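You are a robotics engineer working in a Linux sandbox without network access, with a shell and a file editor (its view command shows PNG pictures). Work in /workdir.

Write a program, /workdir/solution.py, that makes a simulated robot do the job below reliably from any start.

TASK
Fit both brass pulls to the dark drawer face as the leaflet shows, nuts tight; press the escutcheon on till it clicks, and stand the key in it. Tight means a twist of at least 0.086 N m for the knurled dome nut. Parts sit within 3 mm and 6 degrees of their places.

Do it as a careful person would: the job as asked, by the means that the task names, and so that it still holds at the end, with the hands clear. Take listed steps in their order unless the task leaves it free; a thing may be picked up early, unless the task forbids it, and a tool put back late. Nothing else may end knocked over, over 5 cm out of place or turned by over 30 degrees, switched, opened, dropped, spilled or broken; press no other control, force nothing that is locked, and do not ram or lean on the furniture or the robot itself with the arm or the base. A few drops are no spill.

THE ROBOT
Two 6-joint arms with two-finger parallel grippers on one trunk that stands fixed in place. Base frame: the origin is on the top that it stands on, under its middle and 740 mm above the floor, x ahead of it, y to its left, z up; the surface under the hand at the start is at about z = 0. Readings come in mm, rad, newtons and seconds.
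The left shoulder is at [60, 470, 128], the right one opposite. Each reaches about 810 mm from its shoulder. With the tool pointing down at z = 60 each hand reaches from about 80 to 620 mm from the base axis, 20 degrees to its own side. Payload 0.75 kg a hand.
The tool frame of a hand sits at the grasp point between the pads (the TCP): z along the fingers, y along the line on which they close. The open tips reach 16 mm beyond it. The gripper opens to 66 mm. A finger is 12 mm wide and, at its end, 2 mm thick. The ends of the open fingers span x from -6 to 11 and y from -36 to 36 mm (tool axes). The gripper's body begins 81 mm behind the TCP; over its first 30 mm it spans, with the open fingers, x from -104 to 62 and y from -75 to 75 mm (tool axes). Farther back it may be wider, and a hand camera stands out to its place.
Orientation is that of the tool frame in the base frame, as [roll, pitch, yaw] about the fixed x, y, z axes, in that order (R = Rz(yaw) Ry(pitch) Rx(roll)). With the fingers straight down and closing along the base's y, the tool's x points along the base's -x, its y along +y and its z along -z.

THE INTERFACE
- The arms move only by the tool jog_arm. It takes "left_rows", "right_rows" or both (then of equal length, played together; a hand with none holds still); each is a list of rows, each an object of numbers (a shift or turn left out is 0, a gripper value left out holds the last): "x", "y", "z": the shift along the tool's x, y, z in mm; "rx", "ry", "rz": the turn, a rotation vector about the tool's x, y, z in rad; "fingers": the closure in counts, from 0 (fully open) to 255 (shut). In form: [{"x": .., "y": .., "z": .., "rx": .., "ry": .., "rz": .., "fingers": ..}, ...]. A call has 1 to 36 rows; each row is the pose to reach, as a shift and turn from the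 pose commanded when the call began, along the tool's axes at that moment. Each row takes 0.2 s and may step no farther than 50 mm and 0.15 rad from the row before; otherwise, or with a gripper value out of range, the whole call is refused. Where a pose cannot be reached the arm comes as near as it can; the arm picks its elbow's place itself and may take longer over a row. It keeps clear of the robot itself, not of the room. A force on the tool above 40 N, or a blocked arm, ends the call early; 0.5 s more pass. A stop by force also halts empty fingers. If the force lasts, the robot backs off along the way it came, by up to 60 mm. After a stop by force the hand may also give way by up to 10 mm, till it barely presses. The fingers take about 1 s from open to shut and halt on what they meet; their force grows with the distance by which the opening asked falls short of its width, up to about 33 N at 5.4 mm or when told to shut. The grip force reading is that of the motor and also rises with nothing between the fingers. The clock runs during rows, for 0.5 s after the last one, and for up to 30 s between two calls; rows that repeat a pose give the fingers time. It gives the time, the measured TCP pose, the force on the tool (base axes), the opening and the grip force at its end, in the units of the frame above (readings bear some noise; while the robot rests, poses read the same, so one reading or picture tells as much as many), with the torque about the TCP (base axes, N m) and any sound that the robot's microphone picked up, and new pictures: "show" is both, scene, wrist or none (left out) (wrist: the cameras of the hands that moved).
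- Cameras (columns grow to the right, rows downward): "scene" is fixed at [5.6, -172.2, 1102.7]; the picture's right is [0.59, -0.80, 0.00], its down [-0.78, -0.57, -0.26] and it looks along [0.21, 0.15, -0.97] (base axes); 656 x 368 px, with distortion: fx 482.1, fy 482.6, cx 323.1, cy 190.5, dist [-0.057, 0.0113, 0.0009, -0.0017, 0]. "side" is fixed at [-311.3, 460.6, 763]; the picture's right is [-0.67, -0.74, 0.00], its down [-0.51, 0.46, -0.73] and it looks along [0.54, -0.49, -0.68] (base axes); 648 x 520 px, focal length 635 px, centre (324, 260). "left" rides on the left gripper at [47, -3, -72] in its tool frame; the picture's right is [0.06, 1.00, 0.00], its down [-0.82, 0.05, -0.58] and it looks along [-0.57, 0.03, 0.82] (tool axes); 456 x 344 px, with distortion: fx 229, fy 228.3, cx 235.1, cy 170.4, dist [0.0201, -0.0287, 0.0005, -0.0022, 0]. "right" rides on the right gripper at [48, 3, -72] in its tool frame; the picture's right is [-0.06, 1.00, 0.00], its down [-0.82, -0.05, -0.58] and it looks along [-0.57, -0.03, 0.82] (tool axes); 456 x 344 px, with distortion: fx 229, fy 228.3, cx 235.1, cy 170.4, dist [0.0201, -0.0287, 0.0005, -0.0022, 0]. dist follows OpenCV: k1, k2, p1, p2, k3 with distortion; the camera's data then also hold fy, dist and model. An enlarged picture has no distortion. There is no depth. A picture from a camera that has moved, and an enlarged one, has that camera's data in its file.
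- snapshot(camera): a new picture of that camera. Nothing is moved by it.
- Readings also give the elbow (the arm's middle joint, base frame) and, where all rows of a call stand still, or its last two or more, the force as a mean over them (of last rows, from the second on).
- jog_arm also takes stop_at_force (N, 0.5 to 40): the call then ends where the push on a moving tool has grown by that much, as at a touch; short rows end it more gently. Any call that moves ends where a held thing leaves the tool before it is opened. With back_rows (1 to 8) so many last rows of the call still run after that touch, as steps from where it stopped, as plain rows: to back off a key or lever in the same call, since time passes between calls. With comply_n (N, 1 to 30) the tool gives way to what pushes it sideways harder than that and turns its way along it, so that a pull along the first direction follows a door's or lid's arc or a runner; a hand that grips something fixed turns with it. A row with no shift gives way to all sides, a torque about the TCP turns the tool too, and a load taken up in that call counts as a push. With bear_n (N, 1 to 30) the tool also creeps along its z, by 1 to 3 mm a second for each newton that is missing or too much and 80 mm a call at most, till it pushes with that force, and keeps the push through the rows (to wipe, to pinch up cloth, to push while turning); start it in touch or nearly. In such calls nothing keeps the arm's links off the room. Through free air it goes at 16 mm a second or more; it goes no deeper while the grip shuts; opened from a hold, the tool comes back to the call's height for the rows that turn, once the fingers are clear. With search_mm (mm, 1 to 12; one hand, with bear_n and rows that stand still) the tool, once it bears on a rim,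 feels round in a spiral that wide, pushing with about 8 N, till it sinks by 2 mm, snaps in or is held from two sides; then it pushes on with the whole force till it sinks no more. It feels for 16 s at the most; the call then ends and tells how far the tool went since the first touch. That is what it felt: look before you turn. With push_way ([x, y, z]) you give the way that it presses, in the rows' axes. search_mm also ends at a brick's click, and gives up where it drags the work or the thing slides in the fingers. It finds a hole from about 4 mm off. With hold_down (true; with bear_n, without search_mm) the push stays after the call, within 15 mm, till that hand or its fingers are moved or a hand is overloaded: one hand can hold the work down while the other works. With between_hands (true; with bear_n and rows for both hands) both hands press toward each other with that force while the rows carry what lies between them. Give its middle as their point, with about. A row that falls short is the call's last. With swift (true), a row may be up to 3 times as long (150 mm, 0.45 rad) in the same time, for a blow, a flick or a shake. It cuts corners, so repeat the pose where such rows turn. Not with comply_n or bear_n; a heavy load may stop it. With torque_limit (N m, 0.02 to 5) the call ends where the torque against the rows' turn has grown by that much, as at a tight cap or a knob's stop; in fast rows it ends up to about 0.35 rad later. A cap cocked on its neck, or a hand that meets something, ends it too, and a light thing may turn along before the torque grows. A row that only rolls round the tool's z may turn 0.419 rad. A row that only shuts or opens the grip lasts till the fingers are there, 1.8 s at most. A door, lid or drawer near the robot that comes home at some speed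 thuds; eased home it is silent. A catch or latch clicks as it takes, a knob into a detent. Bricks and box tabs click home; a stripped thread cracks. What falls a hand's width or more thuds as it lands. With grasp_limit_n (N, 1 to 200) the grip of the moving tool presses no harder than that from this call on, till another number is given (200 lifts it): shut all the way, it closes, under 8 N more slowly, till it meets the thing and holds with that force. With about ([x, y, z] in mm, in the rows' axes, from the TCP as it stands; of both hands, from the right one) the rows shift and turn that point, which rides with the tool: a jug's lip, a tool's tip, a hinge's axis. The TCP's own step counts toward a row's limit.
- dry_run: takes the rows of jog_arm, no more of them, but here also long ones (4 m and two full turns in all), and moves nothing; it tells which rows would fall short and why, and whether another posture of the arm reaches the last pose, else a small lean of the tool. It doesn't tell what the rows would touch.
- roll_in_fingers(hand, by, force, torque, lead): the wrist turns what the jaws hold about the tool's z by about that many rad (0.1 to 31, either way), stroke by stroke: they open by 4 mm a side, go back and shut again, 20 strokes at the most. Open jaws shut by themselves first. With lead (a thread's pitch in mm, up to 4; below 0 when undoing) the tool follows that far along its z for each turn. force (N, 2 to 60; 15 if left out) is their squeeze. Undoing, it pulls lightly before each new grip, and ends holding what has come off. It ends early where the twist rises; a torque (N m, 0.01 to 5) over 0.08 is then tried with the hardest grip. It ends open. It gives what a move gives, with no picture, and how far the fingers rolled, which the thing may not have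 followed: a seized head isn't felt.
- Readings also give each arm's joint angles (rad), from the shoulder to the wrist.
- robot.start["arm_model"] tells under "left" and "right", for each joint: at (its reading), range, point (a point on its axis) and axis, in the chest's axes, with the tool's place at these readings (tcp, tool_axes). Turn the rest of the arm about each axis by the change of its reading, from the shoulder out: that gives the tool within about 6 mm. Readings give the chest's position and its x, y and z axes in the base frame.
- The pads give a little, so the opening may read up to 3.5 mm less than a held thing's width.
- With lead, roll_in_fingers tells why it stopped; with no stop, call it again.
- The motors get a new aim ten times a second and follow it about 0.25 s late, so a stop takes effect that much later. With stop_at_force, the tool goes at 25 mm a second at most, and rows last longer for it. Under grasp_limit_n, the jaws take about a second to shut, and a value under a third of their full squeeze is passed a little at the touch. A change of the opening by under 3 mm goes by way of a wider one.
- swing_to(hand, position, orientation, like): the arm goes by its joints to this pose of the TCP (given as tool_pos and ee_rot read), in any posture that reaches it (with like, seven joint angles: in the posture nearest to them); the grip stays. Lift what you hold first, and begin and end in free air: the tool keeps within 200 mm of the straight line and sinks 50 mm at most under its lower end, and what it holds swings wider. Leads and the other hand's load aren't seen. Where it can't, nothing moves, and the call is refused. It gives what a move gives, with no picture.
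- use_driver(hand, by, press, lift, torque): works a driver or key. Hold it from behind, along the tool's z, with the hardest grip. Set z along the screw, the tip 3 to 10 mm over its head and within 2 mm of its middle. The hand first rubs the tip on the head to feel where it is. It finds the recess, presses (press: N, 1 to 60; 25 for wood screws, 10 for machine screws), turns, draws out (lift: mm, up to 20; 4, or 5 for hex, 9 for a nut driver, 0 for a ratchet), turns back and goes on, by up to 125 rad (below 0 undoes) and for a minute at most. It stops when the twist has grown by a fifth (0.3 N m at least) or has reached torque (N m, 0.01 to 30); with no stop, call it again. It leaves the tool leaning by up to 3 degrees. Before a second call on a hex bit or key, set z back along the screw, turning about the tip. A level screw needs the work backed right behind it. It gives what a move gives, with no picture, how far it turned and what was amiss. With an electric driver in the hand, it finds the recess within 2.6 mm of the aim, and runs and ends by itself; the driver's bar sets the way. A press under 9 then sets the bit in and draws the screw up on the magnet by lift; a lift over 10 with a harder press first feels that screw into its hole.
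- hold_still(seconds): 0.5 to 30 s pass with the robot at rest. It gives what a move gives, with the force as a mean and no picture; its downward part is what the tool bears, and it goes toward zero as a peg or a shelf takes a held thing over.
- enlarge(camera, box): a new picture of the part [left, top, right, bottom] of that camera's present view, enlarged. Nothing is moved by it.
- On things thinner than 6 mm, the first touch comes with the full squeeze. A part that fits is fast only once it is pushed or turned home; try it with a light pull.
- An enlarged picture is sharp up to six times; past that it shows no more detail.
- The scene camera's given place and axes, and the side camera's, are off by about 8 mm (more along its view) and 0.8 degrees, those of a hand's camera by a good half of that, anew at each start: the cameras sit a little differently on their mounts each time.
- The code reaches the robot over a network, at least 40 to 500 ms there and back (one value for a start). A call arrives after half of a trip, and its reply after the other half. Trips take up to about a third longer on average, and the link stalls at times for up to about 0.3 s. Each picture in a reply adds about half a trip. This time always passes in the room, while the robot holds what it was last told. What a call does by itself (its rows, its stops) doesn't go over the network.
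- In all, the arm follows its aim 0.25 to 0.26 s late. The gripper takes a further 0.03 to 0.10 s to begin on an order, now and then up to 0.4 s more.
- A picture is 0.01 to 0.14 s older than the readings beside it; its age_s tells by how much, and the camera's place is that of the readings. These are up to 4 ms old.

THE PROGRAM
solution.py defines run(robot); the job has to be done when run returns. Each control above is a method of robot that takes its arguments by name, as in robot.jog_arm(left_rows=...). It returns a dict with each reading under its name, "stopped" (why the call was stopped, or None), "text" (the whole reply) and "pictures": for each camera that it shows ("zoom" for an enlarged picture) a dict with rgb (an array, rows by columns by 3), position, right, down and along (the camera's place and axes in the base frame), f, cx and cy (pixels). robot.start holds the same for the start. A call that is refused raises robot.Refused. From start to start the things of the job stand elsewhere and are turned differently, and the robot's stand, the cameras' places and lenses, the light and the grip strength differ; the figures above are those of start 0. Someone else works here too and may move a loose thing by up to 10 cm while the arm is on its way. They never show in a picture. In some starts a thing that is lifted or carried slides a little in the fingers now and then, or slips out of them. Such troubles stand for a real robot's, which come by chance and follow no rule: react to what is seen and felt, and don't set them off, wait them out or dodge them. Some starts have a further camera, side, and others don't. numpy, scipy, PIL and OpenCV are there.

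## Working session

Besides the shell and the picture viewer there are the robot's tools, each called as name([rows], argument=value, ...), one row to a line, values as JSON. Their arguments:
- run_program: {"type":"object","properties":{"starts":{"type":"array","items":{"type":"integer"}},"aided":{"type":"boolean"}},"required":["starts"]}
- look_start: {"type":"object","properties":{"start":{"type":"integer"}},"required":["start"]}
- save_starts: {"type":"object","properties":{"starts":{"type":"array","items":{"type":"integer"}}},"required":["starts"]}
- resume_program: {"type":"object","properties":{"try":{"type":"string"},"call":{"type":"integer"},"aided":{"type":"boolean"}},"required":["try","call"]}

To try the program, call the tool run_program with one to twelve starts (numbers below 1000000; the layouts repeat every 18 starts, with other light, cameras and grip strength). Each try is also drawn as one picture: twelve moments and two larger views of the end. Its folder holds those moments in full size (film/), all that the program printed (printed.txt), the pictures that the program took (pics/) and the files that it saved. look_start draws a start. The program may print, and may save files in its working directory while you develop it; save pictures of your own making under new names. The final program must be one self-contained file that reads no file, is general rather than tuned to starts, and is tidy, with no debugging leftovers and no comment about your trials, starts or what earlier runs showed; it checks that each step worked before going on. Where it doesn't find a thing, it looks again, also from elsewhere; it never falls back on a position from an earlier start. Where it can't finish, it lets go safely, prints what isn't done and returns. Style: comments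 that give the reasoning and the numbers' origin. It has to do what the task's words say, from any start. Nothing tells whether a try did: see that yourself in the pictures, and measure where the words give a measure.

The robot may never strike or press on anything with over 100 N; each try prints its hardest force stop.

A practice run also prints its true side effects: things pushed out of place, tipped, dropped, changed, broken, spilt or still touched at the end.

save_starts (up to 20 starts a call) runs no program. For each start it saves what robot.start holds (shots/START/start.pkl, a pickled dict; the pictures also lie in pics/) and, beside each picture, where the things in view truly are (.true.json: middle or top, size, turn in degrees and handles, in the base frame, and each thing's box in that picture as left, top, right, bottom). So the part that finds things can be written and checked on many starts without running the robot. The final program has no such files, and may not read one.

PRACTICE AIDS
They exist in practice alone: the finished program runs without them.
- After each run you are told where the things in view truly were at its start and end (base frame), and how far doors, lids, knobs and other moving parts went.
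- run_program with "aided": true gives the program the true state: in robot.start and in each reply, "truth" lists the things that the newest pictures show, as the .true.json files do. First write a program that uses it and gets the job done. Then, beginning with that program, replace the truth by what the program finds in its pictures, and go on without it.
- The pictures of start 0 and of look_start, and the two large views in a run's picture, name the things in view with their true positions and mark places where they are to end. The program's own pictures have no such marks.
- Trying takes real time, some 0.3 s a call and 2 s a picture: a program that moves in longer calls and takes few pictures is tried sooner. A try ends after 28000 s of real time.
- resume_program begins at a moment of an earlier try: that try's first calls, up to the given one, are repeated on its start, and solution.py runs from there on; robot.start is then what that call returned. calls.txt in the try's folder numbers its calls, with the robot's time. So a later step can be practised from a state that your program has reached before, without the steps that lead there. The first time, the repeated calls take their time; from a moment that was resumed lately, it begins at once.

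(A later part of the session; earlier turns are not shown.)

```bash
cd /workdir && cat src/40_parts.py src/50_arm.py
```

```text
# ---------------------------------------------------------------- the work
# Sizes in mm, measured in enlarged pictures. The drawer face and the parts share their
# axes when fitted: x along the row of studs, y away from the robot, z up.

FACE_HEIGHT = 38.0
FACE_HALF = np.array([174.0, 52.0])
STUD_HEIGHT = 21.0
STUD = Lathe([(0, 0), (2.5, 0), (2.5, 20.2), (1.7, STUD_HEIGHT), (0, STUD_HEIGHT)])
STUDS = np.array([(x, 4.0, 0.0) for x in (-142, -66, 66, 142)])
KEYHOLE = np.array([0.0, 12.0, 0.0])
PIN_HEIGHT = 5.5


class Kind:
    """A sort of part: its shape, and the attitudes that it may be found lying in."""

    def __init__(self, name, shape, attitudes):
        self.name, self.shape, self.attitudes = name, shape, attitudes
        self.round = isinstance(shape, Lathe)
        self.middle = (shape.cloud.min(0) + shape.cloud.max(0)) / 2
        self.size = 2 * np.linalg.norm(shape.cloud - self.middle, axis=1).max()


def turned_round(count, attitude=np.eye(3)):
    return [turn(UP * 2 * np.pi * n / count) @ attitude for n in range(count)]


ON_SIDE, ON_HEAD = turn(X_AXIS * np.pi / 2), turn(X_AXIS * np.pi)

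# Origin: on the underside, between the holes.
PLATE = Kind("backplate", Sheet(mirrored([
    (0, 28), (7, 25), (11, 19.6), (13, 19), (14.5, 19.5), (20.5, 23), (22, 23.2), (23, 22.3),
    (26.3, 16.5), (28, 14.8), (35, 13.2), (37, 13.2), (47, 17.4), (48.5, 17.1), (49.3, 15.8),
    (47, 6), (52, 1), (52.2, 0), (52, -1), (46, -6), (46.7, -12.6), (46.2, -14), (45, -14.6),
    (36, -13), (31, -19), (29.7, -19.6), (28.5, -19.3), (20, -15), (14.8, -20.7),
    (13.5, -21.3), (6, -19), (0, -24)]), [ring(38, 0, 3), ring(-38, 0, 3)], 2.0), turned_round(36))

# Origin: on the underside, in the round of the keyhole.
ESCUTCHEON = Kind("escutcheon", Sheet(mirrored([
    (0, 24), (3.3, 22), (5.3, 16.8), (6.3, 16.3), (7.3, 16.7), (9.7, 19.2), (10.5, 19.2),
    (11.2, 18.6), (12.7, 13), (16.3, 11.3), (17.7, 11.3), (22.6, 14.7), (23.6, 14.3), (22.5, 5),
    (25, 0), (22, -5), (22.2, -11.6), (21.4, -12.3), (17.1, -10.8), (14.7, -15.9), (13.8, -16.3),
    (9.6, -12.6), (7, -17.4), (6.1, -17.8), (2.8, -15.8), (0, -20)]),
    [ring(16, 0, 1.7), ring(-16, 0, 1.7), ring(0, 0, 3.3), rectangle(-1.7, 1.7, -10.6, 0)], 1.6),
    turned_round(48))

# Origin: between the pivot ends, on the wire's axis. Half of it, as (x, y, radius):
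HALF_BAIL = [(31.5, 0, 2), (25, 0, 2), (22.2, -1.2, 2), (21, -4, 2), (21, -9, 2), (22.5, -12, 2),
             (29.5, -18.5, 2), (31.5, -21.5, 2), (32, -24.5, 2), (31.3, -27.5, 2), (28, -33.5, 2),
             (25, -36.7, 2), (21, -38, 2), (14.5, -38, 2), (12.5, -38, 2.8), (11, -38, 2.6),
             (6, -38, 3.6), (4, -38, 4), (0, -38, 4)]
BAIL = Kind("bail", Wire(*([(side * x, y, 0, r) for x, y, r in HALF_BAIL] for side in (-1, 1))),
            turned_round(36))

# Origin: in the middle of the underside. The collar stands on its narrow neck.
COLLAR = Kind("collar", Lathe([(0, 0), (4, 0), (4, 5.3), (9, 5.3), (9, 11.7), (8.2, 12.5), (0, 12.5)]),
              [np.eye(3), ON_HEAD] + turned_round(8, ON_SIDE))
NUT = Kind("nut", Lathe([(0, 0), (7.3, 0), (7.3, 6.3), (6.8, 7.3), (5.9, 11), (4.2, 12.8),
                         (1.8, 13.7), (0, 14)]), [np.eye(3)] + turned_round(8, ON_SIDE))

# Origin: at the shank's foot. The oval bow and the bit lie in the y-z plane.
BOW_MIDDLE = 49.0
KEY = Kind("key", Wire([(0, 11 * np.sin(a), BOW_MIDDLE + 8.4 * np.cos(a), 2.05)
                        for a in np.linspace(0, 2 * np.pi, 41)],
                       [(0, 0, BOW_MIDDLE - 8.4, 2.2), (0, 0, 2.2, 2.2)]), turned_round(12))


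# ---------------------------------------------------------------- fitting parts to pictures

def shifted(kind, pose, x):
    """The pose shifted by x[:3] and turned by x[3:] about the part's middle, in its own axes."""
    return pose @ Pose(turn(x[3:]), x[:3] + kind.middle) @ Pose(p=-kind.middle)


def fit_edges(kind, pose, sights, spread, scales):
    """The pose at which the part's outline falls on the edges, given as (view, rays)."""
    def misfit(x):
        moved = shifted(kind, pose, x)
        return np.concatenate([miss_of(kind.shape, moved, view.camera, rays) for view, rays in sights])
    return shifted(kind, pose, robust_fit(misfit, np.zeros(6), spread, scales)[0])


def edges_near(kind, pose, view, within, most=150):
    """(view, rays) for the brass edges that pass near the part's outline."""
    rays = view.local_rays(view.brass_edges)
    offset = view.camera.inverse()(pose(kind.middle))
    rays = rays[np.linalg.norm(np.cross(rays, offset), axis=1) < kind.size / 2 + within]
    return view, thinned(rays[np.abs(miss_of(kind.shape, pose, view.camera, rays)) < within], most)


def misses_round(kind, pose, view, count=90):
    """A grid of pixels in plain view round the part, and how far their rays miss it."""
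    corners = view.pixels(pose(kind.shape.cloud))
    low, high = corners.min(0), corners.max(0)
    low, high = low - 0.12 * (high - low).max(), high + 0.12 * (high - low).max()
    pixels = np.stack(np.meshgrid(*np.linspace(low, high, count).T), -1).reshape(-1, 2)
    pixels = pixels[view.sample(view.hidden, pixels)[1]]
    return pixels, miss_of(kind.shape, pose, view.camera, view.local_rays(pixels))


def agreement(kind, pose, views):
    """How well the part at that pose explains the pictures: 1 if it is all brass just
    inside its outline and none just outside, 0 if there is no telling the two apart."""
    scores = []
    for view in views:
        pixels, miss = misses_round(kind, pose, view)
        brass = view.sample(view.brass, pixels)[0]
        inside, outside = (miss < -0.2) & (miss > -1.6), (miss > 0.3) & (miss < 1.7)
        if min(inside.sum(), outside.sum()) > 20:
            scores.append(brass[inside].mean() - brass[outside].mean())
    return float(np.mean(scores)) if scores else 0.0


# ---------------------------------------------------------------- the arm

# Link lengths from the robot's arm model; the upper arm is cranked by CRANK rad.
UPPER_ARM, FOREARM, HAND, CRANK = 305.9, 300.0, 199.8, 0.1959
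# The model's joint ranges less 0.05 rad for offsets and lag, with the elbow up
# and the wrist bent downward. Joints are counted alike on both arms.
LOWEST = np.array([-3.0, -1.76, 0.3, -3.0, 0.15, -3.0])
HIGHEST = np.array([3.0, 1.17, 3.05, 3.0, 2.15, 3.0])
TIPS = 16.0             # the fingertips' z in the tool frame
WIDEST = 66.0


def forward(q):
    """The tool's pose as seen from the shoulder."""
    plane = turn(UP * q[0])
    upper, fore = q[1] + CRANK, q[1] + q[2]
    wrist = plane @ (UPPER_ARM * np.sin(upper) + FOREARM * np.sin(fore), 0,
                     UPPER_ARM * np.cos(upper) + FOREARM * np.cos(fore))
    axes = plane @ turn(Y_AXIS * fore) @ turn(UP * q[3]) @ turn(Y_AXIS * q[4]) @ turn(UP * q[5])
    return Pose(axes, wrist + HAND * axes[:, 2])


def backward(pose):
    """The joints for such a pose; the elbow comes out straight if it is too far."""
    wrist = pose.p - HAND * pose.R[:, 2]
    bend = np.arccos(np.clip((wrist @ wrist - UPPER_ARM ** 2 - FOREARM ** 2)
                             / (2 * UPPER_ARM * FOREARM), -1, 1))
    upper = (np.arctan2(length(wrist[:2]), wrist[2])
             - np.arctan2(FOREARM * np.sin(bend), UPPER_ARM + FOREARM * np.cos(bend)))
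    waist = np.arctan2(wrist[1], wrist[0])
    rest = (turn(UP * waist) @ turn(Y_AXIS * (upper + bend))).T @ pose.R
    return np.array([waist, upper - CRANK, bend + CRANK, np.arctan2(rest[1, 2], rest[0, 2]),
                     np.arccos(np.clip(rest[2, 2], -1, 1)), np.arctan2(rest[2, 1], -rest[2, 0])])


def lag(q, way):
    """By how much the soft joints rest beyond their command, when last moved that way.

    Weight makes shoulder and elbow sag, and friction holds every joint back; the
    figures are in rad, from stepping each joint to and fro at 480 mm of reach."""
    load = length(forward(q).p[:2]) / 480
    return (np.array([0, 0.014 * load, 0.011, 0, 0, 0])
            - way * np.array([0.004, 0.013 * load, 0.007, 0.002, 0.002, 0.004]))


def given_camera(picture):
    return Pose(orthonormal(np.c_[picture["right"], picture["down"], picture["along"]]), picture["position"])


def finger_rim(gap, side, height=30.0):
    """A finger's outline as the hand's camera sees it, in the tool frame.

    It runs down the inner far edge, along the 10 mm tip and up the outer near
    edge; the slopes were fitted to enlarged pictures of the fingers."""
    y = gap / 2
    return np.array([(-1.8 - 0.355 * height, y + 0.096 * height, TIPS - height),
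                     (-1.8, y, TIPS), (8.2, y, TIPS), (8.2, y + 1.5, TIPS),
                     (8.2 + 0.187 * height, y + 1.5 + 0.47 * height, TIPS - height)]) * (1, side, 1)


class Arm:
    """One arm: where it truly is, and how to get it to a pose in spite of its soft joints."""

    def __init__(self, robot, name):
        self.robot, self.name = robot, name
        start = robot.start
        self.shoulder = np.add(start["chest position"], start["arm_model"][name]["point"][1])
        self.side = np.sign(self.shoulder[1])
        self.offsets = np.zeros(6)          # true joint angles less those read
        self.rise = 0.0                     # true height of the shoulder less that given
        self.learned = np.zeros((2, 6))     # further lag, moving backward and forward
        self.bias = np.zeros(3)             # of the position reading, against the pictures' data
        self.read(start)
        self.aim = self.q - lag(self.q, 0)  # the joints' command
        # Where the readings put the camera on the hand (the place is their mean over
        # many turns of the wrist), and where it truly sits.
        picture = start["pictures"][name]
        self.given_mount = Pose(self.tool.R.T @ given_camera(picture).R, (47.5, -2.85 * self.side, -71.7))
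        self.mount = self.given_mount
        self.whole = View(picture, None)    # for its lens

    # -- where it is

    def read(self, reply):
        """The pose reads finer than the joints do, so the joints are taken from it."""
        self.reply = reply
        axes = Rotation.from_euler("xyz", reply[self.name + "_ee_rot"]).as_matrix()
        self.q = backward(Pose(axes, reply[self.name + "_tool_pos"] + self.bias - self.shoulder))
        self.gap = reply[self.name + "_finger_gap"]

    def tool_at(self, q):
        return forward(q + self.offsets).moved(self.shoulder + UP * self.rise)

    @property
    def tool(self):
        return self.tool_at(self.q)

    def solve(self, pose):
        q = backward(pose.moved(-self.shoulder - UP * self.rise)) - self.offsets
        q[5] = wrap(q[5])
        return q

    def reaches(self, pose):
        q = self.solve(pose)
        return bool(np.all((q > LOWEST) & (q < HIGHEST)))

    # -- what it sees

    def look(self, point=None, size=0.0):
        """A picture from the hand; given a point, enlarged to about size mm round it."""
        if point is None:
            picture = self.robot.snapshot(camera=self.name)["pictures"][self.name]
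        else:
            local = self.tool.inverse()(point)
            half = self.whole.lens[0, 0] * size / length(local - self.mount.p) / 2
            half = np.clip(half / self.whole.size[1], 1 / 12, 1 / 2) * self.whole.size
            centre = np.clip(self.whole.pixels(local, self.mount), half, self.whole.size - half)
            box = np.r_[centre - half, centre + half].tolist()
            picture = self.robot.enlarge(camera=self.name, box=box)["pictures"]["zoom"]
        # The picture's own data are later and steadier than the last reading.
        tool = given_camera(picture) @ self.given_mount.inverse()
        self.bias += 0.25 * np.clip(tool.p - self.reply[self.name + "_tool_pos"] - self.bias, -1, 1)
        self.q = backward(tool.moved(-self.shoulder))
        view = View(picture, self.tool @ self.mount, self.q)
        self.hide_fingers(view, self.gap)
        return view

    def hide_fingers(self, view, gap):
        """Marks the pixels behind the fingers and their carriages."""
        mask = np.zeros(view.hidden.shape, np.uint8)
        for side in (-1, 1):
            rim = np.r_[finger_rim(gap, side, 75)[:-1], finger_rim(gap, side, 46)[-1:]]
            rim = np.r_[rim, rim[[-1, 0]] + (0, 90 * side, 0)]
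            rim = np.concatenate([np.linspace(a, b, 8) for a, b in zip(rim, np.roll(rim, -1, 0))])
            cv2.fillPoly(mask, [np.int32(np.rint(view.pixels(rim, self.mount)))], 1)
        view.hidden = grown(mask, 1 + view.lens[0, 0] / 229)

    # -- how it moves

    def send(self, aims, **options):
        """Plays joint commands as rows, which count from the pose commanded before."""
        fingers = options.pop("fingers", None)
        while len(aims):
            back, rows = forward(self.aim).inverse(), []
            for aim in aims[:36]:
                step = back @ forward(aim)
                row = dict(zip(("x", "y", "z", "rx", "ry", "rz"), np.r_[step.p, turn_of(step.R)].tolist()))
                rows.append(row if fingers is None else dict(row, fingers=fingers))
                if length(turn_of(step.R)) > 2.9:       # a row cannot tell more than half a turn
                    break
            self.read(self.robot.jog_arm(**{self.name + "_rows": rows}, **options))
            self.aim, aims = aims[len(rows) - 1], aims[len(rows):]
            if self.reply["stopped"]:
                self.aim = self.q       # a stop makes the measured pose the command
                raise Trouble(f"the {self.name} arm stopped: {self.reply['stopped']}")

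    def aim_for(self, q, way):
        """The command that brings the joints to q, each moving its way (-1, 0 or 1)."""
        return q - lag(q, way) - ((1 - way) * self.learned[0] + (1 + way) * self.learned[1]) / 2

    def follow(self, path, rest=1, free=True, pace=1.0, **options):
        """Moves through joint angles; a joint that need not move is left unloaded."""
        aims, before = [self.aim], self.q
        for q in path:
            way = np.sign(q - before) * (np.abs(q - before) > 0.0004)
            aim = self.aim_for(q, way)
            step = forward(aims[-1]).inverse() @ forward(aim)
            # A row may go 50 mm and 0.15 rad.
            parts = int(max(length(step.p) / 48, length(turn_of(step.R)) / 0.145) / pace) + 1
            aims.extend(np.linspace(aims[-1], aim, parts + 1)[1:])
            before = q
        self.send(aims[1:] + aims[-1:] * rest, **options)
        if free:
            self.learned += 0.5 * np.clip(self.q - before, -0.008, 0.008) * (way == [[-1], [1]])

    def line(self, start, pose, step=36.0):
        """Joint angles along a straight line from joints start to the pose, eased at both ends."""
        end, origin = self.solve(pose), self.tool_at(start).p
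        turns = np.abs(end - start)
        count = max(length(pose.p - origin) / step, (turns[0] + turns[3:].max()) / 0.13
                    if turns[3:].max() > 0.3 else 0)
        speeds = np.minimum(np.arange(1, int(count) + 2 + (count > 1)), 2.0)
        speeds = np.minimum(speeds, speeds[::-1])
        path = []
        for part in np.cumsum(speeds) / speeds.sum():
            # Turning as the joints would keeps the wrist's roll within its range.
            even = start + (end - start) * part
            q = self.solve(Pose(self.tool_at(even).R, origin + (pose.p - origin) * part))
            path.append(np.clip(even + wrap(q - even), LOWEST, HIGHEST))
        return path

    def move(self, *poses, step=36.0, **options):
        path = [self.q]
        for pose in poses:
            path += self.line(path[-1], pose, step)
        self.follow(path[1:], **options)

    def anchor(self):
        """Makes the command known exactly, by giving one afresh. Only in free air."""
        self.aim = self.aim_for(self.q, np.zeros(6))
        pose = forward(self.aim).moved(self.shoulder)
        self.read(self.robot.swing_to(
            hand=self.name, position=pose.p.tolist(),
            orientation=Rotation.from_matrix(pose.R).as_euler("xyz").tolist()))

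    def levers(self, q, point):
        """How a point that rides with the tool moves with each of the three big joints."""
        here = self.tool_at(q)(point)
        return np.array([(self.tool_at(q + 1e-4 * e)(point) - here) / 1e-4 for e in np.eye(6)[:3]]).T

    def pinned(self, pose, point, slack=0.012):
        """Joints that put a point (tool axes) where the pose has it.

        The wrist joints stick and then jump by 0.008 rad, or 1.6 mm at the fingers.
        Those that are nearly right stay as they are and the big joints make up for them."""
        q = self.solve(pose)
        q[3:] = np.where(np.abs(q - self.q)[3:] < slack, self.q[3:], q[3:])
        for _ in range(2):
            q[:3] += np.linalg.solve(self.levers(q, point), pose(point) - self.tool_at(q)(point))
        return q

    def settle(self, pose, point, above, within=0.3, tries=8):
        """Holds a point above where the pose has it, so that the shoulder alone, in
        lowering it, takes it there. Gives the mm by which it would still miss."""
        for attempt in range(tries + 1):
            goal = self.pinned(pose, point)
            levers = self.levers(goal, point)
            down = levers[:, 1] / -levers[2, 1]
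            error = self.tool(point) - pose(point)
            miss = error + down * error[2]
            turned = np.abs(goal - self.q)[3:].max() > 0
            if attempt == tries or (length(miss) < within and abs(error[2] - above) < 1.5 and not turned):
                return length(miss)
            goal[1] += above / levers[2, 1]
            # Waist and elbow move in steps too: one that is good enough is left alone.
            sideways = levers[:2] + np.outer(down[:2], levers[2])
            good = np.abs(goal - self.q)[:3] * np.linalg.norm(sideways, axis=0) < 0.7 * within
            good[1] = abs(error[2] - above) < 1 and good[2]
            goal[:3] = np.where(good & ~turned, self.q[:3], goal[:3])
            self.follow([goal])

    def sink(self, depth, point):
        """Lowers a point by the shoulder alone. What it meets holds it back at little force."""
        goal = self.q.copy()
        goal[1] -= depth / self.levers(goal, point)[2, 1]
        self.follow(np.linspace(self.q, goal, 2 + int(abs(depth) / 3))[1:], free=False)

    def grip(self, gap, **options):
        """Opens or shuts the fingers to about that gap; the counts are from trials in air."""
        counts = np.interp(gap, (0, 9.9, 21.9, 34.8, 50.7, WIDEST), (255, 215, 170, 120, 60, 0))
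        self.send([self.aim] * 2, fingers=int(counts), **options)
```

```bash
cd /workdir && cat src/60_calibration.py src/65_finding.py dev/harness.py dev/lib.py dev/xlib.py dev/x2.py dev/cal8.py dev/build.py
```

```text
# ---------------------------------------------------------------- calibration
# The hand truly lies several degrees from where it is read, because each joint's zero
# and the camera's mount are a little off. Those errors stay the same during the job, so
# they are fitted once: the mount to the fingers' outline, the rest to the drawer face.

def finger_edges(views):
    """Outline of the open fingers. They are all that stays dark in every picture."""
    light = np.max([view.light for view in views], axis=0)
    bare = copy.copy(views[0])
    bare.hidden = np.zeros_like(bare.hidden)
    dark = opened(light < 0.52 * np.median(light[:100]), 3)
    return bare.outline(dark, image=light)


def finger_misfit(arm, edges, mount):
    """Pixels by which the edges near the tips miss the fingers' known outline."""
    right = edges[:, 0] > arm.whole.lens[0, 2]
    rims = [arm.whole.pixels(finger_rim(WIDEST, side), mount) for side in (-1, 1)]
    return np.where(right, line_distance(edges, rims[1]), line_distance(edges, rims[0]))


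def fit_mount(arm, views):
    """Sets the camera's mount from the fingers alone; gives the edges that it used."""
    edges = finger_edges(views)
    tips = arm.whole.pixels([(3, -WIDEST / 2, TIPS), (3, WIDEST / 2, TIPS)], arm.mount)
    edges = edges[np.linalg.norm(edges[:, None] - tips, axis=2).min(1) < 55]
    if len(edges) < 100:
        raise Trouble(f"the {arm.name} camera does not show its fingers")
    x, _ = robust_fit(lambda x: finger_misfit(arm, edges, arm.mount.moved(x[:3], x[3:])),
                      np.zeros(6), [6] * 3 + [0.012] * 3, [20, 12, 8, 5, 3, 2, 1, 1, 0.5, 0.5])
    arm.mount = arm.mount.moved(x[:3], x[3:])
    for view in views:
        view.camera = arm.tool_at(view.joints) @ arm.mount
        arm.hide_fingers(view, WIDEST)
    return edges


def face_patch(view):
    """The drawer face's pixels. Its drawings on the leaflet are far smaller."""
    mask = np.zeros(view.red.shape, np.uint8)
    for patch in patches(opened(view.red & ~view.hidden, 3), 900):
        ground = view.ground(patch, FACE_HEIGHT)
        depth = (ground - view.camera.p) @ view.camera.R[:, 2]
        area = np.sum(depth ** 3) / view.lens[0, 0] ** 2 / (view.camera.p[2] - FACE_HEIGHT)
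        if area > 7000 and np.median(ground[:, 0]) < 450:
            cv2.fillConvexPoly(mask, cv2.convexHull(np.int32(patch)), 1)
    return mask > 0


def rough_face(views):
    """The drawer face's pose to within a few centimetres."""
    points = [view.ground(np.argwhere(face_patch(view))[::20, ::-1], FACE_HEIGHT) for view in views]
    if sum(map(len, points)) < 200:
        raise Trouble("the drawer face is not in view")
    cells = np.unique(np.concatenate(points)[:, :2] // 8, axis=0) * 8 + 4
    along = np.linalg.eigh(np.cov(cells.T))[1][:, 1]
    along *= -np.sign(along[1])
    return level(*cells.mean(0), FACE_HEIGHT, np.arctan2(along[1], along[0]))


def face_edges(view, face, reach):
    """Pixels on those top edges of the face that stand out against what lies below."""
    corners = rectangle(-FACE_HALF[0], FACE_HALF[0], -FACE_HALF[1], FACE_HALF[1])
    eye, found = face.inverse()(view.camera.p)[:2], []
    for a, b in zip(corners, np.roll(corners, -1, 0)):
        outward = unit((b[1] - a[1], a[0] - b[0]))
        if (eye - a) @ outward > -5:
            continue
        flat = np.linspace(a, b, int(length(b - a) / 4))[1:-1]
        here, ahead = (view.pixels(face(np.c_[p, np.zeros(len(p))])) for p in (flat, flat + unit(b - a)))
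        normals = unit(ahead - here)[:, ::-1] * (-1, 1)
        inner, plain = view.sample(view.red, here - (reach + 2) * normals)
        points, good = view.sharpen(here[inner & plain], normals[inner & plain], reach)
        found.append(points[good])
    return np.concatenate(found) if found else np.zeros((0, 2))


def face_miss(face, camera, rays):
    seen = face.inverse() @ camera
    beyond = np.abs(np.concatenate(crossing(seen.p, rays @ seen.R.T, [0.0]), axis=1)) - FACE_HALF
    return beyond.max(1)


def calibrate(arms, views, fingers, face, rounds):
    """Fits joint offsets, mounts and the face's pose to the arms' views; gives the pose.

    rounds lists how far, in pixels, edges are sought from where they are expected;
    with None the face's whole coloured patch is used."""
    spread = np.r_[[30, 30, 0.1, 4], ([0.03] * 3 + [0.06, 0.03, 0.03] + [3] * 3 + [0.012] * 3) * 2]
    mounts = [arm.mount for arm in arms]
    x = np.r_[face.p[:2], face.yaw, arms[0].rise, *(np.r_[arm.offsets, np.zeros(6)] for arm in arms)]
    centre = np.r_[x[:3], np.zeros(25)]

    def apply(x):
        for n, arm in enumerate(arms):
            own = x[4 + 12 * n:16 + 12 * n]
            arm.rise, arm.offsets, arm.mount = x[3], own[:6], mounts[n].moved(own[6:9], own[9:])
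        return level(x[0], x[1], FACE_HEIGHT, x[2])

    def sights(view, face, reach):
        """(rays, stud or None for the face's edge) for what a view shows."""
        if reach is None:
            return [(view.local_rays(thinned(view.outline(face_patch(view), 1), 60)), None)]
        found = [(view.local_rays(face_edges(view, face, reach)), None)]
        for stud in (face.moved(face.R @ at) for at in STUDS):
            if length(stud.p - view.camera.p) < 300:
                rays = view.local_rays(view.brass_edges)
                found.append((thinned(rays[np.abs(miss_of(STUD, stud, view.camera, rays)) < reach / 2], 40), stud))
        return [(rays, stud and face.inverse()(stud.p)) for rays, stud in found]

    def arm_misfit(n, face):
        arm, misses = arms[n], []
        for view, seen in zip(views[arm], shown[n]):
            camera = arm.tool_at(view.joints) @ arm.mount
            for rays, stud in seen:
                miss = (face_miss(face, camera, rays) if stud is None
                        else miss_of(STUD, Pose(p=face(stud)), camera, rays))
                # As an angle, in pixels, so that far views count for less.
                misses.append(miss * 229 * np.abs(rays @ camera.R[2]) / (camera.p[2] - FACE_HEIGHT))
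        return np.concatenate(misses + [finger_misfit(arm, fingers[arm], arm.mount)])

    def misfit(x):
        face = apply(x)
        keys = [x[:4].tobytes() + x[4 + 12 * n:16 + 12 * n].tobytes() for n in range(2)]
        for n, key in enumerate(keys):
            if (n, key) not in known:
                known[n, key] = arm_misfit(n, face)
        return np.concatenate([known[n, key] for n, key in enumerate(keys)])

    for reach in rounds:
        known = {}
        shown = [[[s for s in sights(view, face, reach) if len(s[0])] for view in views[arm]] for arm in arms]
        scales = [20, 12, 8, 5, 3, 2] if reach is None else [reach / 2, reach / 4, reach / 8]
        x, misses = robust_fit(misfit, x, spread, scales, centre)
        face = apply(x)
        for arm in arms:
            for view in views[arm]:
                view.camera = arm.tool_at(view.joints) @ arm.mount
    return face, float(np.median(np.abs(misses)))


# ---------------------------------------------------------------- finding parts

def meeting_point(origins, rays):
    """The point nearest to all the rays."""
    across = [np.eye(3) - np.outer(ray, ray) for ray in rays]
    return np.linalg.solve(sum(across), sum(a @ o for a, o in zip(across, origins)))


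def brass_patch(view, point, within):
    """The pixels of the brass patch that comes nearest to a point, if near enough."""
    scale = view.lens[0, 0] / length(point - view.camera.p)         # pixels per mm
    found = patches(closed(view.brass & ~view.hidden, 3 + int(scale)), 40 * scale ** 2)
    gaps = [length(patch.mean(0) - view.pixels(point)) / scale for patch in found]
    return found[np.argmin(gaps)] if found and min(gaps) < within else None


def identify(views, point, kinds):
    """What lies near a point, from pictures taken side by side: (agreement, kind, pose)."""
    found = [brass_patch(view, point, 30) for view in views]
    if any(patch is None for patch in found):
        return 0.0, None, None
    middle = meeting_point([view.camera.p for view in views],
                           [view.rays([patch.mean(0)])[0] for view, patch in zip(views, found)])
    middle[2] = np.clip(middle[2], 2, 45)
    sights, extents = [], []
    for view, patch in zip(views, found):
        mask = np.zeros(view.hidden.shape, bool)
        mask[patch[:, 1], patch[:, 0]] = True
        near = view.sample(grown(mask, 3), view.brass_edges)[0]
        sights.append((view, view.local_rays(thinned(view.brass_edges[near], 120))))
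        extents.append(cv2.minEnclosingCircle(np.float32(view.ground(thinned(patch, 800), middle[2])[:, :2])))
    middle[:2] = np.mean([centre for centre, _ in extents], axis=0)
    size = 2 * max(radius for _, radius in extents)
    results = []
    for kind in kinds:
        if not 0.7 < size / kind.size < 1.35:
            continue
        poses = [Pose(axes, middle - axes @ kind.middle) for axes in kind.attitudes]
        costs = [np.mean(np.minimum(np.abs(miss_of(kind.shape, pose, sights[0][0].camera, sights[0][1])), 4))
                 for pose in poses]
        for n in np.argsort(costs)[:5]:
            spread = [5, 5, 5, 0.25, 0.25, 1e-3 if kind.round else 0.25]
            pose = fit_edges(kind, poses[n], sights, spread, [3, 2, 1, 1, 0.5, 0.5, 0.3, 0.2])
            results.append((agreement(kind, pose, views), kind, pose))
    return max(results, key=lambda result: result[0], default=(0.0, None, None))


# ======== development only ========
import pickle, time, traceback, sys, base64, zlib
np.set_printoptions(precision=2, suppress=True, linewidth=170)
class Rec:
    """Records every reply; pictures go in as PNG."""
    def __init__(s, robot):
        s._r = robot; s.start = robot.start; s.Refused = robot.Refused; s._f = open('rec.pkl', 'wb'); s.n = 0; s.t = 0
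        s._put('start', {}, robot.start)
    def _put(s, name, kw, r):
        r = dict(r)
        if r.get('pictures'):
            r['pictures'] = {k: dict(p, rgb=cv2.imencode('.png', p['rgb'], [cv2.IMWRITE_PNG_COMPRESSION, 1])[1]) for k, p in r['pictures'].items()}
        s.t = r.get('time_s', s.t)
        pickle.dump((name, kw, r), s._f); s._f.flush()
    def __getattr__(s, name):
        def call(**kw):
            r = getattr(s._r, name)(**kw); s.n += 1; s._put(name, kw, r); return r
        return call
REC = [None]; _LOG = []; _DATA = []
def log(*a):
    if not _LOG: _LOG.append(open('log.txt', 'w'))
    print('[%d %.0f]' % (REC[0].n, REC[0].t), *a, file=_LOG[0], flush=True)
def keep(tag, **kw):
    if not _DATA: _DATA.append(open('data.pkl', 'wb'))
    pickle.dump(dict(kw, tag=tag, n=REC[0].n), _DATA[0]); _DATA[0].flush()
_follow = Arm.follow
def _follow_logged(s, path, **kw):
    q0 = s.q; learned = s.learned.copy()
    try: _follow(s, path, **kw)
    finally: keep('follow', arm=s.name, q0=q0, path=np.array(path), aim=s.aim, q=s.q, learned=learned, kw=kw, F=s.reply[s.name + '_contact_force'], T=s.reply[s.name + '_torque'])
Arm.follow = _follow_logged
import sys,glob,pickle,warnings; sys.path.insert(0,'/workdir/dev')
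for _f in sorted(glob.glob('/workdir/src/*.py')): exec(compile(open(_f).read(),_f,'exec'))
from plot import plot,grid
np.set_printoptions(precision=2,suppress=True,linewidth=170)
def show(v,pts=(),lines=(),txt='',k=1):
    im=np.clip(v.rgb,0,255).astype(np.uint8)[:,:,::-1].copy()
    im[v.hidden]=im[v.hidden]//2+np.uint8([40,0,0])
    if k!=1: im=cv2.resize(im,None,fx=k,fy=k,interpolation=cv2.INTER_CUBIC)
    C=[(0,255,0),(255,0,255),(255,255,0),(0,0,255)]
    for n,P in enumerate(pts):
        for p in np.asarray(P).reshape(-1,2): cv2.circle(im,tuple(np.int32((p*k+(k-1)/2)*16).tolist()),10,C[n%4],-1,cv2.LINE_AA,4)
    for P in lines: cv2.polylines(im,[np.int32((np.asarray(P)*k+(k-1)/2)*16)],False,(0,0,255),1,cv2.LINE_AA,4)
    cv2.putText(im,txt,(3,14),0,.45,(0,255,0),1); return im
def stream(f):
    out=[]
    with open(f,'rb') as h:
        while True:
            try: out.append(pickle.load(h))
            except EOFError: return out
def unpack(r):
    r=dict(r)
    if r.get('pictures'): r['pictures']={k:dict(p,rgb=cv2.imdecode(p['rgb'],1)) for k,p in r['pictures'].items()}
    return r
class Fake:
    def __init__(s,start): s.start=start
def shot(n): return pickle.load(open('/workdir/shots/%d/start.pkl'%n,'rb'))
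def load_views(run,CAMQ=True):
    R=stream('/workdir/runs/%s/rec.pkl'%run); D=stream('/workdir/runs/%s/data.pkl'%run); st=unpack(R[0][2])
    arms=[Arm(Fake(st),h) for h in('left','right')]; out={a:[] for a in arms}
    for d in D:
        if d['tag']=='view':
            a=arms[d['arm']=='right']; p=list(unpack(R[d['n']][2])['pictures'].values())[0]
            if CAMQ:
                M=Pose(turn((-.4902,-.4612,1.4594) if a.side>0 else (-.4696,-.4979,1.5742)),(47.47,-a.side*2.85,-71.7))
                d['q']=backward((Pose(orthonormal(np.c_[p['right'],p['down'],p['along']]),p['position'])@M.inverse()).moved(-a.shoulder))
            v=View(p,a.tool_at(d['q'])@a.mount,d['q']); v.what=d['what']; a.hide_fingers(v,66); out[a].append(v)
    return arms,out
def polar(a,hd,r,z,t):
    P=turn(UP*-a.side*np.radians(hd)); return Pose(P@turn(Y_AXIS*np.radians(t))@DOWN,a.shoulder*[1,1,0]+P@[r,0,z])
def sight(arm,P,dist,yaw,tilt,off=0.26):
    R=turn(UP*yaw)@turn(Y_AXIS*tilt)@DOWN
    return Pose(R,P-R@(arm.mount.p+dist*np.array([-np.sin(off),0,np.cos(off)])))
def P3(p): return '%s y%.1f t%.1f'%(p.p,p.yaw*57.3,p.tilt*57.3)
def see(a,*args,what=''):
    v=a.look(*args); keep('view',arm=a.name,q=a.q,what=what,gap=a.gap); return v
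def locate(a,kind,pose,yaw=0,dist=170):
    P=pose(kind.middle); s=sight(a,P,dist,yaw,0); V=[]
    a.move(Pose(a.tool.R,[*a.tool.p[:2],max(a.tool.p[2],130)]))
    for y in(-35,35): a.move(s@Pose(p=(0,y,0))); V.append(see(a,P,125,what='look'))
    if not kind.round: sc,_,pose=identify(V,P,[kind])
    else:
        for w in(6,3,1): pose=fit_edges(kind,pose,[edges_near(kind,pose,v,w) for v in V],[4,4,3,1e-3,1e-3,1e-3],[w/2,w/4,w/8])
    log('located',kind.name,P3(pose),'%.2f'%agreement(kind,pose,V)); return pose
def tipgrip(point,yaw=0,x=3.2):
    R=turn(UP*yaw)@DOWN; return Pose(R,np.array(point,float)-R@(x,0,TIPS))
def inhand(a,kind,held,tilt=.03):
    v=see(a,(a.tool@held)(kind.middle),kind.size*1.3,what='hand'); pose=a.tool@held
    for w in(4,2,1): pose=fit_edges(kind,pose,[edges_near(kind,pose,v,w)],[2,2,.7,tilt,tilt,1e-3 if kind.round else .05],[w/2,w/4,w/8])
    h=a.tool.inverse()@pose; d=held.inverse()@h
    log(' inhand',kind.name,'moved',d.p,turn_of(d.R)*57.3,'at',h.p,'agree %.2f'%agreement(kind,pose,[v]),'gap',a.gap); return h
def pick(a,kind,pose,tool,opening):
    a.grip(opening); a.move(Pose(tool.R,[*tool.p[:2],max(a.tool.p[2],tool.p[2]+40)]),tool.raised(25))
    tip=np.array([3,0,TIPS]); a.move(tool.raised(12),step=6)
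    m=a.settle(tool,tip,12,within=.6); a.move(tool.raised(2),step=4); m=a.settle(tool,tip,1.5,within=.6); a.sink(a.tool(tip)[2]-tool(tip)[2],tip)
    log('pick err',a.tool(tip)-tool(tip)); held=a.tool.inverse()@pose
    a.grip(0); log(' shut gap',a.gap,'force',a.reply[a.name+'_gripper_force'],'err',a.tool(tip)-tool(tip))
    a.move(Pose(tool.R,tool.p+UP*12),step=6); a.move(Pose(tool.R,[*tool.p[:2],115])); return inhand(a,kind,held)
def probe(a,kind,held,goal,offsets,top,push=12,clear=45):
    """goal: part pose seated; top: height above seat at which it first touches"""
    for off in offsets:
        g=goal.raised(top).moved(off)@held.inverse(); pt=held.p
        a.move(g.raised(8),step=12); n=REC[0].n; m=a.settle(g,pt,2.5); n=REC[0].n-n; e0=a.tool(pt)-goal.raised(top).p
        a.sink(2.5+push/2,pt); e1=a.tool(pt)-goal.raised(top).p
        a.sink(push,pt); e2=a.tool(pt)-goal.raised(top).p
        log('probe',off[:2],'settle %.2f in %d'%(m,n),e0,'->',e1,'->',e2,'F',a.reply[a.name+'_contact_force'])
        see(a,a.tool(pt),kind.size*1.5,what='probe')
        a.move(Pose(g.R,[*a.tool.p[:2],g.p[2]+6]),step=4,free=False); a.move(g.raised(clear)); held=inhand(a,kind,held)
    return held
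def place(a,kind,held,goal,top,opening,push=5):
    g=goal.raised(top)@held.inverse(); pt=held.p
    a.move(g.raised(8),step=12); m=a.settle(g,pt,2.5); a.sink(7,pt); log('place %.2f'%m,a.tool(pt)-goal.p)
    if top>5: a.move((goal@held.inverse()).raised(1),step=4,free=False); log('  down',a.tool(pt)-goal.p)
    a.sink(push,pt); log('  seated',a.tool(pt)-goal.p,a.reply[a.name+'_contact_force'])
    a.move(a.tool,free=False); a.grip(opening)
def roundgoal(a,held,at,yaw):
    R=turn(UP*yaw)@DOWN; R=aligning(R@held.R[:,2],UP)@R; return Pose(R@held.R,at)
def ring_of(*sizes):
    return [np.array([s*np.cos(k*2.1),s*np.sin(k*2.1),0]) for k,s in enumerate(sizes)]
def small(R,kind,at,stud,z,offs,top,zt):
    pose=locate(R,kind,level(*at)); held=pick(R,kind,pose,tipgrip(pose((0,0,zt)),0,0 if kind is NUT else 2),34)
    goal=roundgoal(R,held,stud+UP*z,np.pi/2); R.move((goal@held.inverse()).raised(65-z)); held=inhand(R,kind,held)
    held=probe(R,kind,held,goal,offs,top,clear=45-top-z+21); return held,roundgoal(R,held,stud+UP*z,np.pi/2)
def screw(R,held,goal):
    g=goal@held.inverse(); R.move(g.raised(8),step=12); R.settle(g,held.p,2.5); R.sink(10,held.p); log('nut on',R.tool(held.p)-goal.p)
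    for k in range(4):
        r=R.robot.roll_in_fingers(hand=R.name,by=12.,force=15.,torque=0.12,lead=0.8); R.read(r); log(r['text'].replace('\n',' | ')[-700:]); log(R.tool(held.p)-goal.p,R.q)
        see(R,goal.p,45,what='nut')
    R.aim=R.q; R.move(R.tool.raised(60),free=False); see(R,goal.p,70,what='nut'); R.anchor()
def run(robot):
    robot=REC[0]=Rec(robot); n,(L,R),face=preset(robot)
    for a in(L,R): a.anchor(); a.move(polar(a,15,330,240,0))
    if n==0:
        pose=locate(L,PLATE,level(264,273,19,-1.57))
        held=pick(L,PLATE,pose,tipgrip(pose((0,2,-1.5)),pose.yaw),66)
        goal=face@Pose(p=(-104,4,0)); L.move((goal@held.inverse()).raised(60)); held=inhand(L,PLATE,held)
        held=probe(L,PLATE,held,goal,ring_of(0,1,1.5,2),21,clear=25); place(L,PLATE,held,goal,21,66); L.move(L.tool.raised(90)); see(L,goal.p,130,what='done')
        pose=locate(L,BAIL,level(182,193,4)); yaw=wrap(pose.yaw*2+1.5)/2-.75
        held=pick(L,BAIL,pose,tipgrip(pose((0,-38,-3.3)),yaw),24)
        goal=face@Pose(p=(-104,4,4)); g=goal@held.inverse(); log('bail',L.reaches(g)); L.move(g.raised(70)); held=inhand(L,BAIL,held)
        place(L,BAIL,held,goal,4,18); L.move(L.tool.raised(90)); see(L,goal.p,130,what='done'); L.move(polar(L,15,330,240,0))
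        stud=face(STUDS[1])
        held,goal=small(R,COLLAR,(232,-111,0),stud,2,[],19,5.5); place(R,COLLAR,held,goal,19,30); R.move(R.tool.raised(70)); see(R,goal.p,70,what='done')
        held,goal=small(R,NUT,(181,-108,0),stud,21,[],0,.7); screw(R,held,goal)
    if n==7:
        stud=face(STUDS[2])
        held,goal=small(R,COLLAR,(213,-170,0),stud,0,ring_of(0,.6,1,1.5,2),21,5.5); place(R,COLLAR,held,goal,21,30); R.move(R.tool.raised(70)); see(R,goal.p,70,what='done')
        held,goal=small(R,NUT,(195,-277,0),stud,21,ring_of(0,.6,1,1.5,2),0,.7); screw(R,held,goal)
    if n==10:
        pose=locate(R,ESCUTCHEON,level(296,-280,9)); yaw=pose.yaw+np.pi
        held=pick(R,ESCUTCHEON,pose,tipgrip(pose((0,2,-.7)),yaw),58)
        goal=face@Pose(p=KEYHOLE); R.move((goal@held.inverse()).raised(60)); held=inhand(R,ESCUTCHEON,held)
        held=probe(R,ESCUTCHEON,held,goal,ring_of(0,1,1.5),5.5,push=8,clear=25); place(R,ESCUTCHEON,held,goal,5.5,58); R.move(R.tool.raised(30)); see(R,goal.p,70,what='done')
        R.grip(14); g=tipgrip(goal((0,0,1.6)),0); tip=np.array([3.2,0,TIPS]); R.move(g.raised(10)); R.settle(g,tip,6)
        for d in(2,0,-3,-6,-10,-15,-20,-30,-40):
            R.move(g.raised(d),step=5,free=False); log('press',d,R.tool(tip)-g(tip),R.reply['right_contact_force'],R.reply['text'].split('chest')[-1][-150:].replace('\n','|') if 'click' in R.reply['text'] else '')
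            if 'click' in R.reply['text']: break
        R.move(g.raised(40)); see(R,goal.p,70,what='done'); R.grip(30)
        key=level(362,-356,11,-1.57); R.move(tipgrip((362,-356,130)))
        for y in(-60,60): R.move(sight(R,key((0,0,45)),170,0,0)@Pose(p=(0,y,0))); see(R,key((0,0,45)),90,what='key')
        tool=tipgrip(key((0,0,BOW_MIDDLE-9))); R.move(tool.raised(45)); see(R,key((0,0,45)),70,what='key'); R.settle(tool,tip,45,within=.6); R.move(tool,step=5); R.grip(0); log('key gap',R.gap)
        R.move(tool.raised(35),step=4,free=False); R.move(tool.raised(70)); see(R,R.tool((0,0,30)),70,what='keyhand')
        R.move(tipgrip((250,-200,170))); see(R,R.tool((0,0,30)),70,what='keyhand')
        held=tool.inverse()@key; g=goal.raised(1.6)@held.inverse(); R.move(g.raised(40)); see(R,R.tool((0,0,35)),70,what='keyhand'); R.move(g.raised(5),step=8); see(R,goal.p,50,what='keyhand')
        R.settle(g,held.p,2.5); R.sink(8,held.p); log('key',R.tool(held.p)-goal.p); R.move(g.raised(-25),step=4,free=False); log('key',R.tool(held.p)-goal.p); see(R,goal.p,70,what='keyhand')
CAL8={342: (0, [315.731, -101.99, 38.0], -1.57588, [([0.01113, -0.01142, 0.00437, -0.04112, -0.00728, 0.01014], 1.848, [[0.0647, -0.81017, -0.58261], [0.9979, 0.05321, 0.03683], [0.00116, -0.58377, 0.81192]], [48.118, -5.114, -68.04]), ([-0.01787, -0.00247, 0.00196, 0.03409, 0.00649, 0.01817], 1.848, [[-0.0601, -0.81727, -0.57311], [0.99818, -0.05173, -0.03091], [-0.00439, -0.57392, 0.8189]], [47.103, 4.059, -64.859])]), 288: (7, [313.973, -103.796, 38.0], -1.58194, [([-0.01066, 0.00439, -0.00882, -0.01332, -0.02486, 0.00475], 2.473, [[0.06616, -0.81318, -0.57823], [0.99781, 0.05308, 0.03952], [-0.00145, -0.57958, 0.81491]], [52.322, -4.973, -72.995]), ([-0.01404, 0.0051, 0.00012, 0.00678, 0.02525, 0.03695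], 2.473, [[-0.06523, -0.81699, -0.57295], [0.99785, -0.04965, -0.04282], [0.00653, -0.57451, 0.81847]], [48.165, 5.354, -67.159])]), 347: (10, [313.822, 1.947, 38.0], -1.56409, [([0.02013, 0.0031, -0.0001, -0.04109, 0.01746, 0.00027], 3.679, [[0.06498, -0.82184, -0.56601], [0.99788, 0.05514, 0.0345], [0.00286, -0.56705, 0.82368]], [51.846, -8.981, -80.066]), ([-0.01112, 0.00134, 0.00523, 0.04738, -0.01628, -0.02716], 3.679, [[-0.06009, -0.81293, -0.57926], [0.99819, -0.04844, -0.03557], [0.00086, -0.58035, 0.81437]], [47.628, 5.05, -66.013])])}
def preset(robot):
    n,p,yaw,A=min(CAL8.items(),key=lambda kv:abs(kv[0]-robot.start['left_tool_pos'][0]))[1]
    arms=[Arm(robot,h) for h in('left','right')]
    for a,(o,r,R,t) in zip(arms,A):
        a.offsets=np.array(o); a.rise=r; a.mount=Pose(orthonormal(np.array(R)),t)
        a.given_mount.R=turn((-.4902,-.4612,1.4594) if a.side>0 else (-.4696,-.4979,1.5742))
    return n,arms,level(*p,yaw)
# build.py [extra dev files...] -> solution.py ; with no args builds the final program
import sys,glob
s=''.join(open(f).read() for f in sorted(glob.glob('/workdir/src/*.py')))
if len(sys.argv)>1:
    for f in ['dev/harness.py']+sys.argv[1:]: s+='\n'+open('/workdir/'+f).read()
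open('/workdir/solution.py','w').write(s); compile(s,'solution.py','exec'); print(len(s.splitlines()),'lines')
```

```bash
cd /workdir && ls runs/009_start0 runs/009_start0/pics | head -40; cat runs/009_start0/log.txt | cut -c1-260 | head -120
```

```text
runs/009_start0:
calls.txt
data.pkl
film
film.png
log.txt
pics
printed.txt
rec.pkl
solution.py

runs/009_start0/pics:
000_left.json
000_left.png
000_right.json
000_right.png
000_scene.json
000_scene.png
000_side.json
000_side.png
009_zoom.json
009_zoom.png
011_zoom.json
011_zoom.png
025_zoom.json
025_zoom.png
027_zoom.json
027_zoom.png
042_zoom.json
042_zoom.png
045_zoom.json
045_zoom.png
054_zoom.json
054_zoom.png
057_zoom.json
057_zoom.png
069_zoom.json
069_zoom.png
073_zoom.json
073_zoom.png
[9 15] located backplate [263.72 269.73  20.92] y-90.8 t0.9 0.97
[16 27] pick err [-0.77  0.83 -0.92]
[17 28]  shut gap 48.9 force 33.0 err [-0.79  0.62 -1.11]
[20 31]  inhand backplate moved [-0.16 -0.75  0.76] [ 1.45 -0.04 -0.02] at [ 2.56 -1.95 12.79] agree 0.95 gap 48.9
[22 34]  inhand backplate moved [-0.11  0.03  0.14] [-0.16  0.2   0.01] at [ 2.67 -1.93 12.65] agree 0.93 gap 48.9
[33 47] probe [0. 0.] settle 0.56 in 8 [ 0.35 -0.74  2.  ] -> [-0.64  0.41 -8.95] -> [ -0.55   0.47 -16.53] F [-1.2, 3.8, 6.1]
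[37 51]  inhand backplate moved [-0.04 -0.01 -0.01] [-0.01  0.07 -0.02] at [ 2.71 -1.94 12.66] agree 0.91 gap 48.9
[43 59] probe [-0.5   0.86] settle 0.15 in 3 [-0.2   0.58  2.4 ] -> [-0.83  0.65 -5.57] -> [ -0.76   0.4  -15.42] F [-1.6, 5.9, 0.7]
[47 62]  inhand backplate moved [0.01 0.02 0.01] [0.06 0.23 0.01] at [ 2.7  -1.92 12.65] agree 0.92 gap 48.9
[56 73] probe [-0.74 -1.31] settle 0.12 in 6 [-0.71 -1.56  2.27] -> [-0.76 -0.75 -6.41] -> [ -0.57   0.13 -16.39] F [1.5, -2.0, 0.9]
[60 77]  inhand backplate moved [ 0. -0.  0.] [-0.05  0.01  0.01] at [ 2.7  -1.92 12.65] agree 0.91 gap 48.9
[67 86] probe [2.   0.03] settle 0.18 in 4 [ 1.99 -0.31  1.91] -> [ 2.5  -0.8  -0.18] -> [ 2.76 -1.27 -0.25] F [-1.8, 2.8, 11.5]
[71 88]  inhand backplate moved [0.01 0.04 0.01] [0.07 0.1  0.03] at [ 2.68 -1.89 12.64] agree 0.92 gap 48.9
[81 100] place 1.85 [-0.59 -0.89 17.97]
[82 102]   down [ 0.49 -0.56  3.82]
[83 103]   seated [ 0.59 -0.63  3.82] [-5.0, 8.7, 5.5]
[92 113] located bail [164.81 180.76   3.8 ] y115.2 t4.5 0.56
[100 127] pick err [-0.38  0.17 -0.37]
[101 128]  shut gap 6.9 force 32.8 err [-0.06  0.3  -0.39]
[104 131]  inhand bail moved [ 0.89 -0.07 -0.12] [0.91 2.08 0.15] at [  3.68 -37.79  15.25] agree 0.94 gap 6.9
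[104 131] bail True
[106 137]  inhand bail moved [0.21 0.41 0.19] [ 0.29  0.6  -0.13] at [  3.89 -38.21  15.09] agree 0.61 gap 6.9
[113 146] place 0.19 [0.54 0.81 1.43]
[114 147]   seated [ 0.66  0.21 -0.26] [-1.0, 1.8, 5.1]
[124 165] located collar [ 233.74 -111.29    1.97] y0.0 t0.0 0.63
[131 174] pick err [0.03 0.67 0.  ]
[132 176]  shut gap 16.2 force 32.9 err [ 0.37  1.17 -0.11]
[135 179]  inhand collar moved [ 0.04  0.57 -1.26] [-0.06  1.36  0.  ] at [ 1.96 -0.06 22.76] agree 0.86 gap 16.2
[137 183]  inhand collar moved [-0.06 -0.03  0.15] [-0.13  0.13 -0.  ] at [ 2.02 -0.08 22.61] agree -0.30 gap 16.2
[143 191] place 0.28 [ 0.64 -0.09 17.36]
[144 193]   down [0.53 2.88 4.83]
[145 194]   seated [0.38 3.26 0.55] [-3.3, -4.5, 0.7]
[154 204] located nut [ 183.03 -108.47    2.04] y-0.0 t0.0 0.58
[164 217] pick err [-0.36  1.06  0.17]
[165 218]  shut gap 13.7 force 32.9 err [-0.24 -1.68 -0.74]
[168 221]  inhand nut moved [ 0.62  0.74 -0.02] [-0.22 -0.45  0.  ] at [-0.98 -0.32 16.88] agree 0.95 gap 13.7
[170 226]  inhand nut moved [ 0.04 -0.13  0.14] [-0.63  0.15  0.  ] at [-1.02 -0.45 16.73] agree -0.20 gap 13.7
[173 230] nut on [ 0.    0.02 -1.21]
[174 247] 3, 0.06, -0.01] | left_finger_gap: 17.9 | left_gripper_force: 0.0 | left_joint angles: [0.269, -0.096, 0.0, 1.639, -0.042, 1.599, 0.009] | left_elbow: [89.2, 458.5, 433.0] | right_tool_pos: [319.7, -34.8, 72.0] | right_ee_rot: [-3.126, -0.039, -2.108
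[174 247] [ 0.93 -1.48 -0.23] [ 1.04  0.62  1.18 -0.02  1.39  0.01]
[176 249] , 0.02] | left_finger_gap: 17.9 | left_gripper_force: 0.1 | left_joint angles: [0.269, -0.096, 0.0, 1.639, -0.042, 1.599, 0.009] | left_elbow: [89.2, 458.5, 433.0] | right_tool_pos: [319.6, -34.9, 71.7] | right_ee_rot: [-3.126, -0.04, -2.108] | right
[176 249] [ 0.73 -1.61 -0.58] [ 1.04  0.62  1.18 -0.02  1.39  0.01]
[178 251] 0.03] | left_finger_gap: 17.9 | left_gripper_force: 0.0 | left_joint angles: [0.269, -0.096, 0.0, 1.639, -0.042, 1.599, 0.009] | left_elbow: [89.2, 458.5, 433.0] | right_tool_pos: [319.5, -35.1, 71.5] | right_ee_rot: [-3.126, -0.04, -2.108] | right_c
[178 251] [ 0.55 -1.83 -0.81] [ 1.04  0.61  1.18 -0.02  1.39  0.01]
[180 254] 0.03] | left_finger_gap: 17.9 | left_gripper_force: 0.1 | left_joint angles: [0.269, -0.096, 0.0, 1.639, -0.042, 1.599, 0.009] | left_elbow: [89.2, 458.5, 433.0] | right_tool_pos: [319.2, -35.1, 71.2] | right_ee_rot: [-3.126, -0.04, -2.108] | right_c
[180 254] [ 0.22 -1.82 -1.11] [ 1.04  0.61  1.18 -0.02  1.39  0.01]
```

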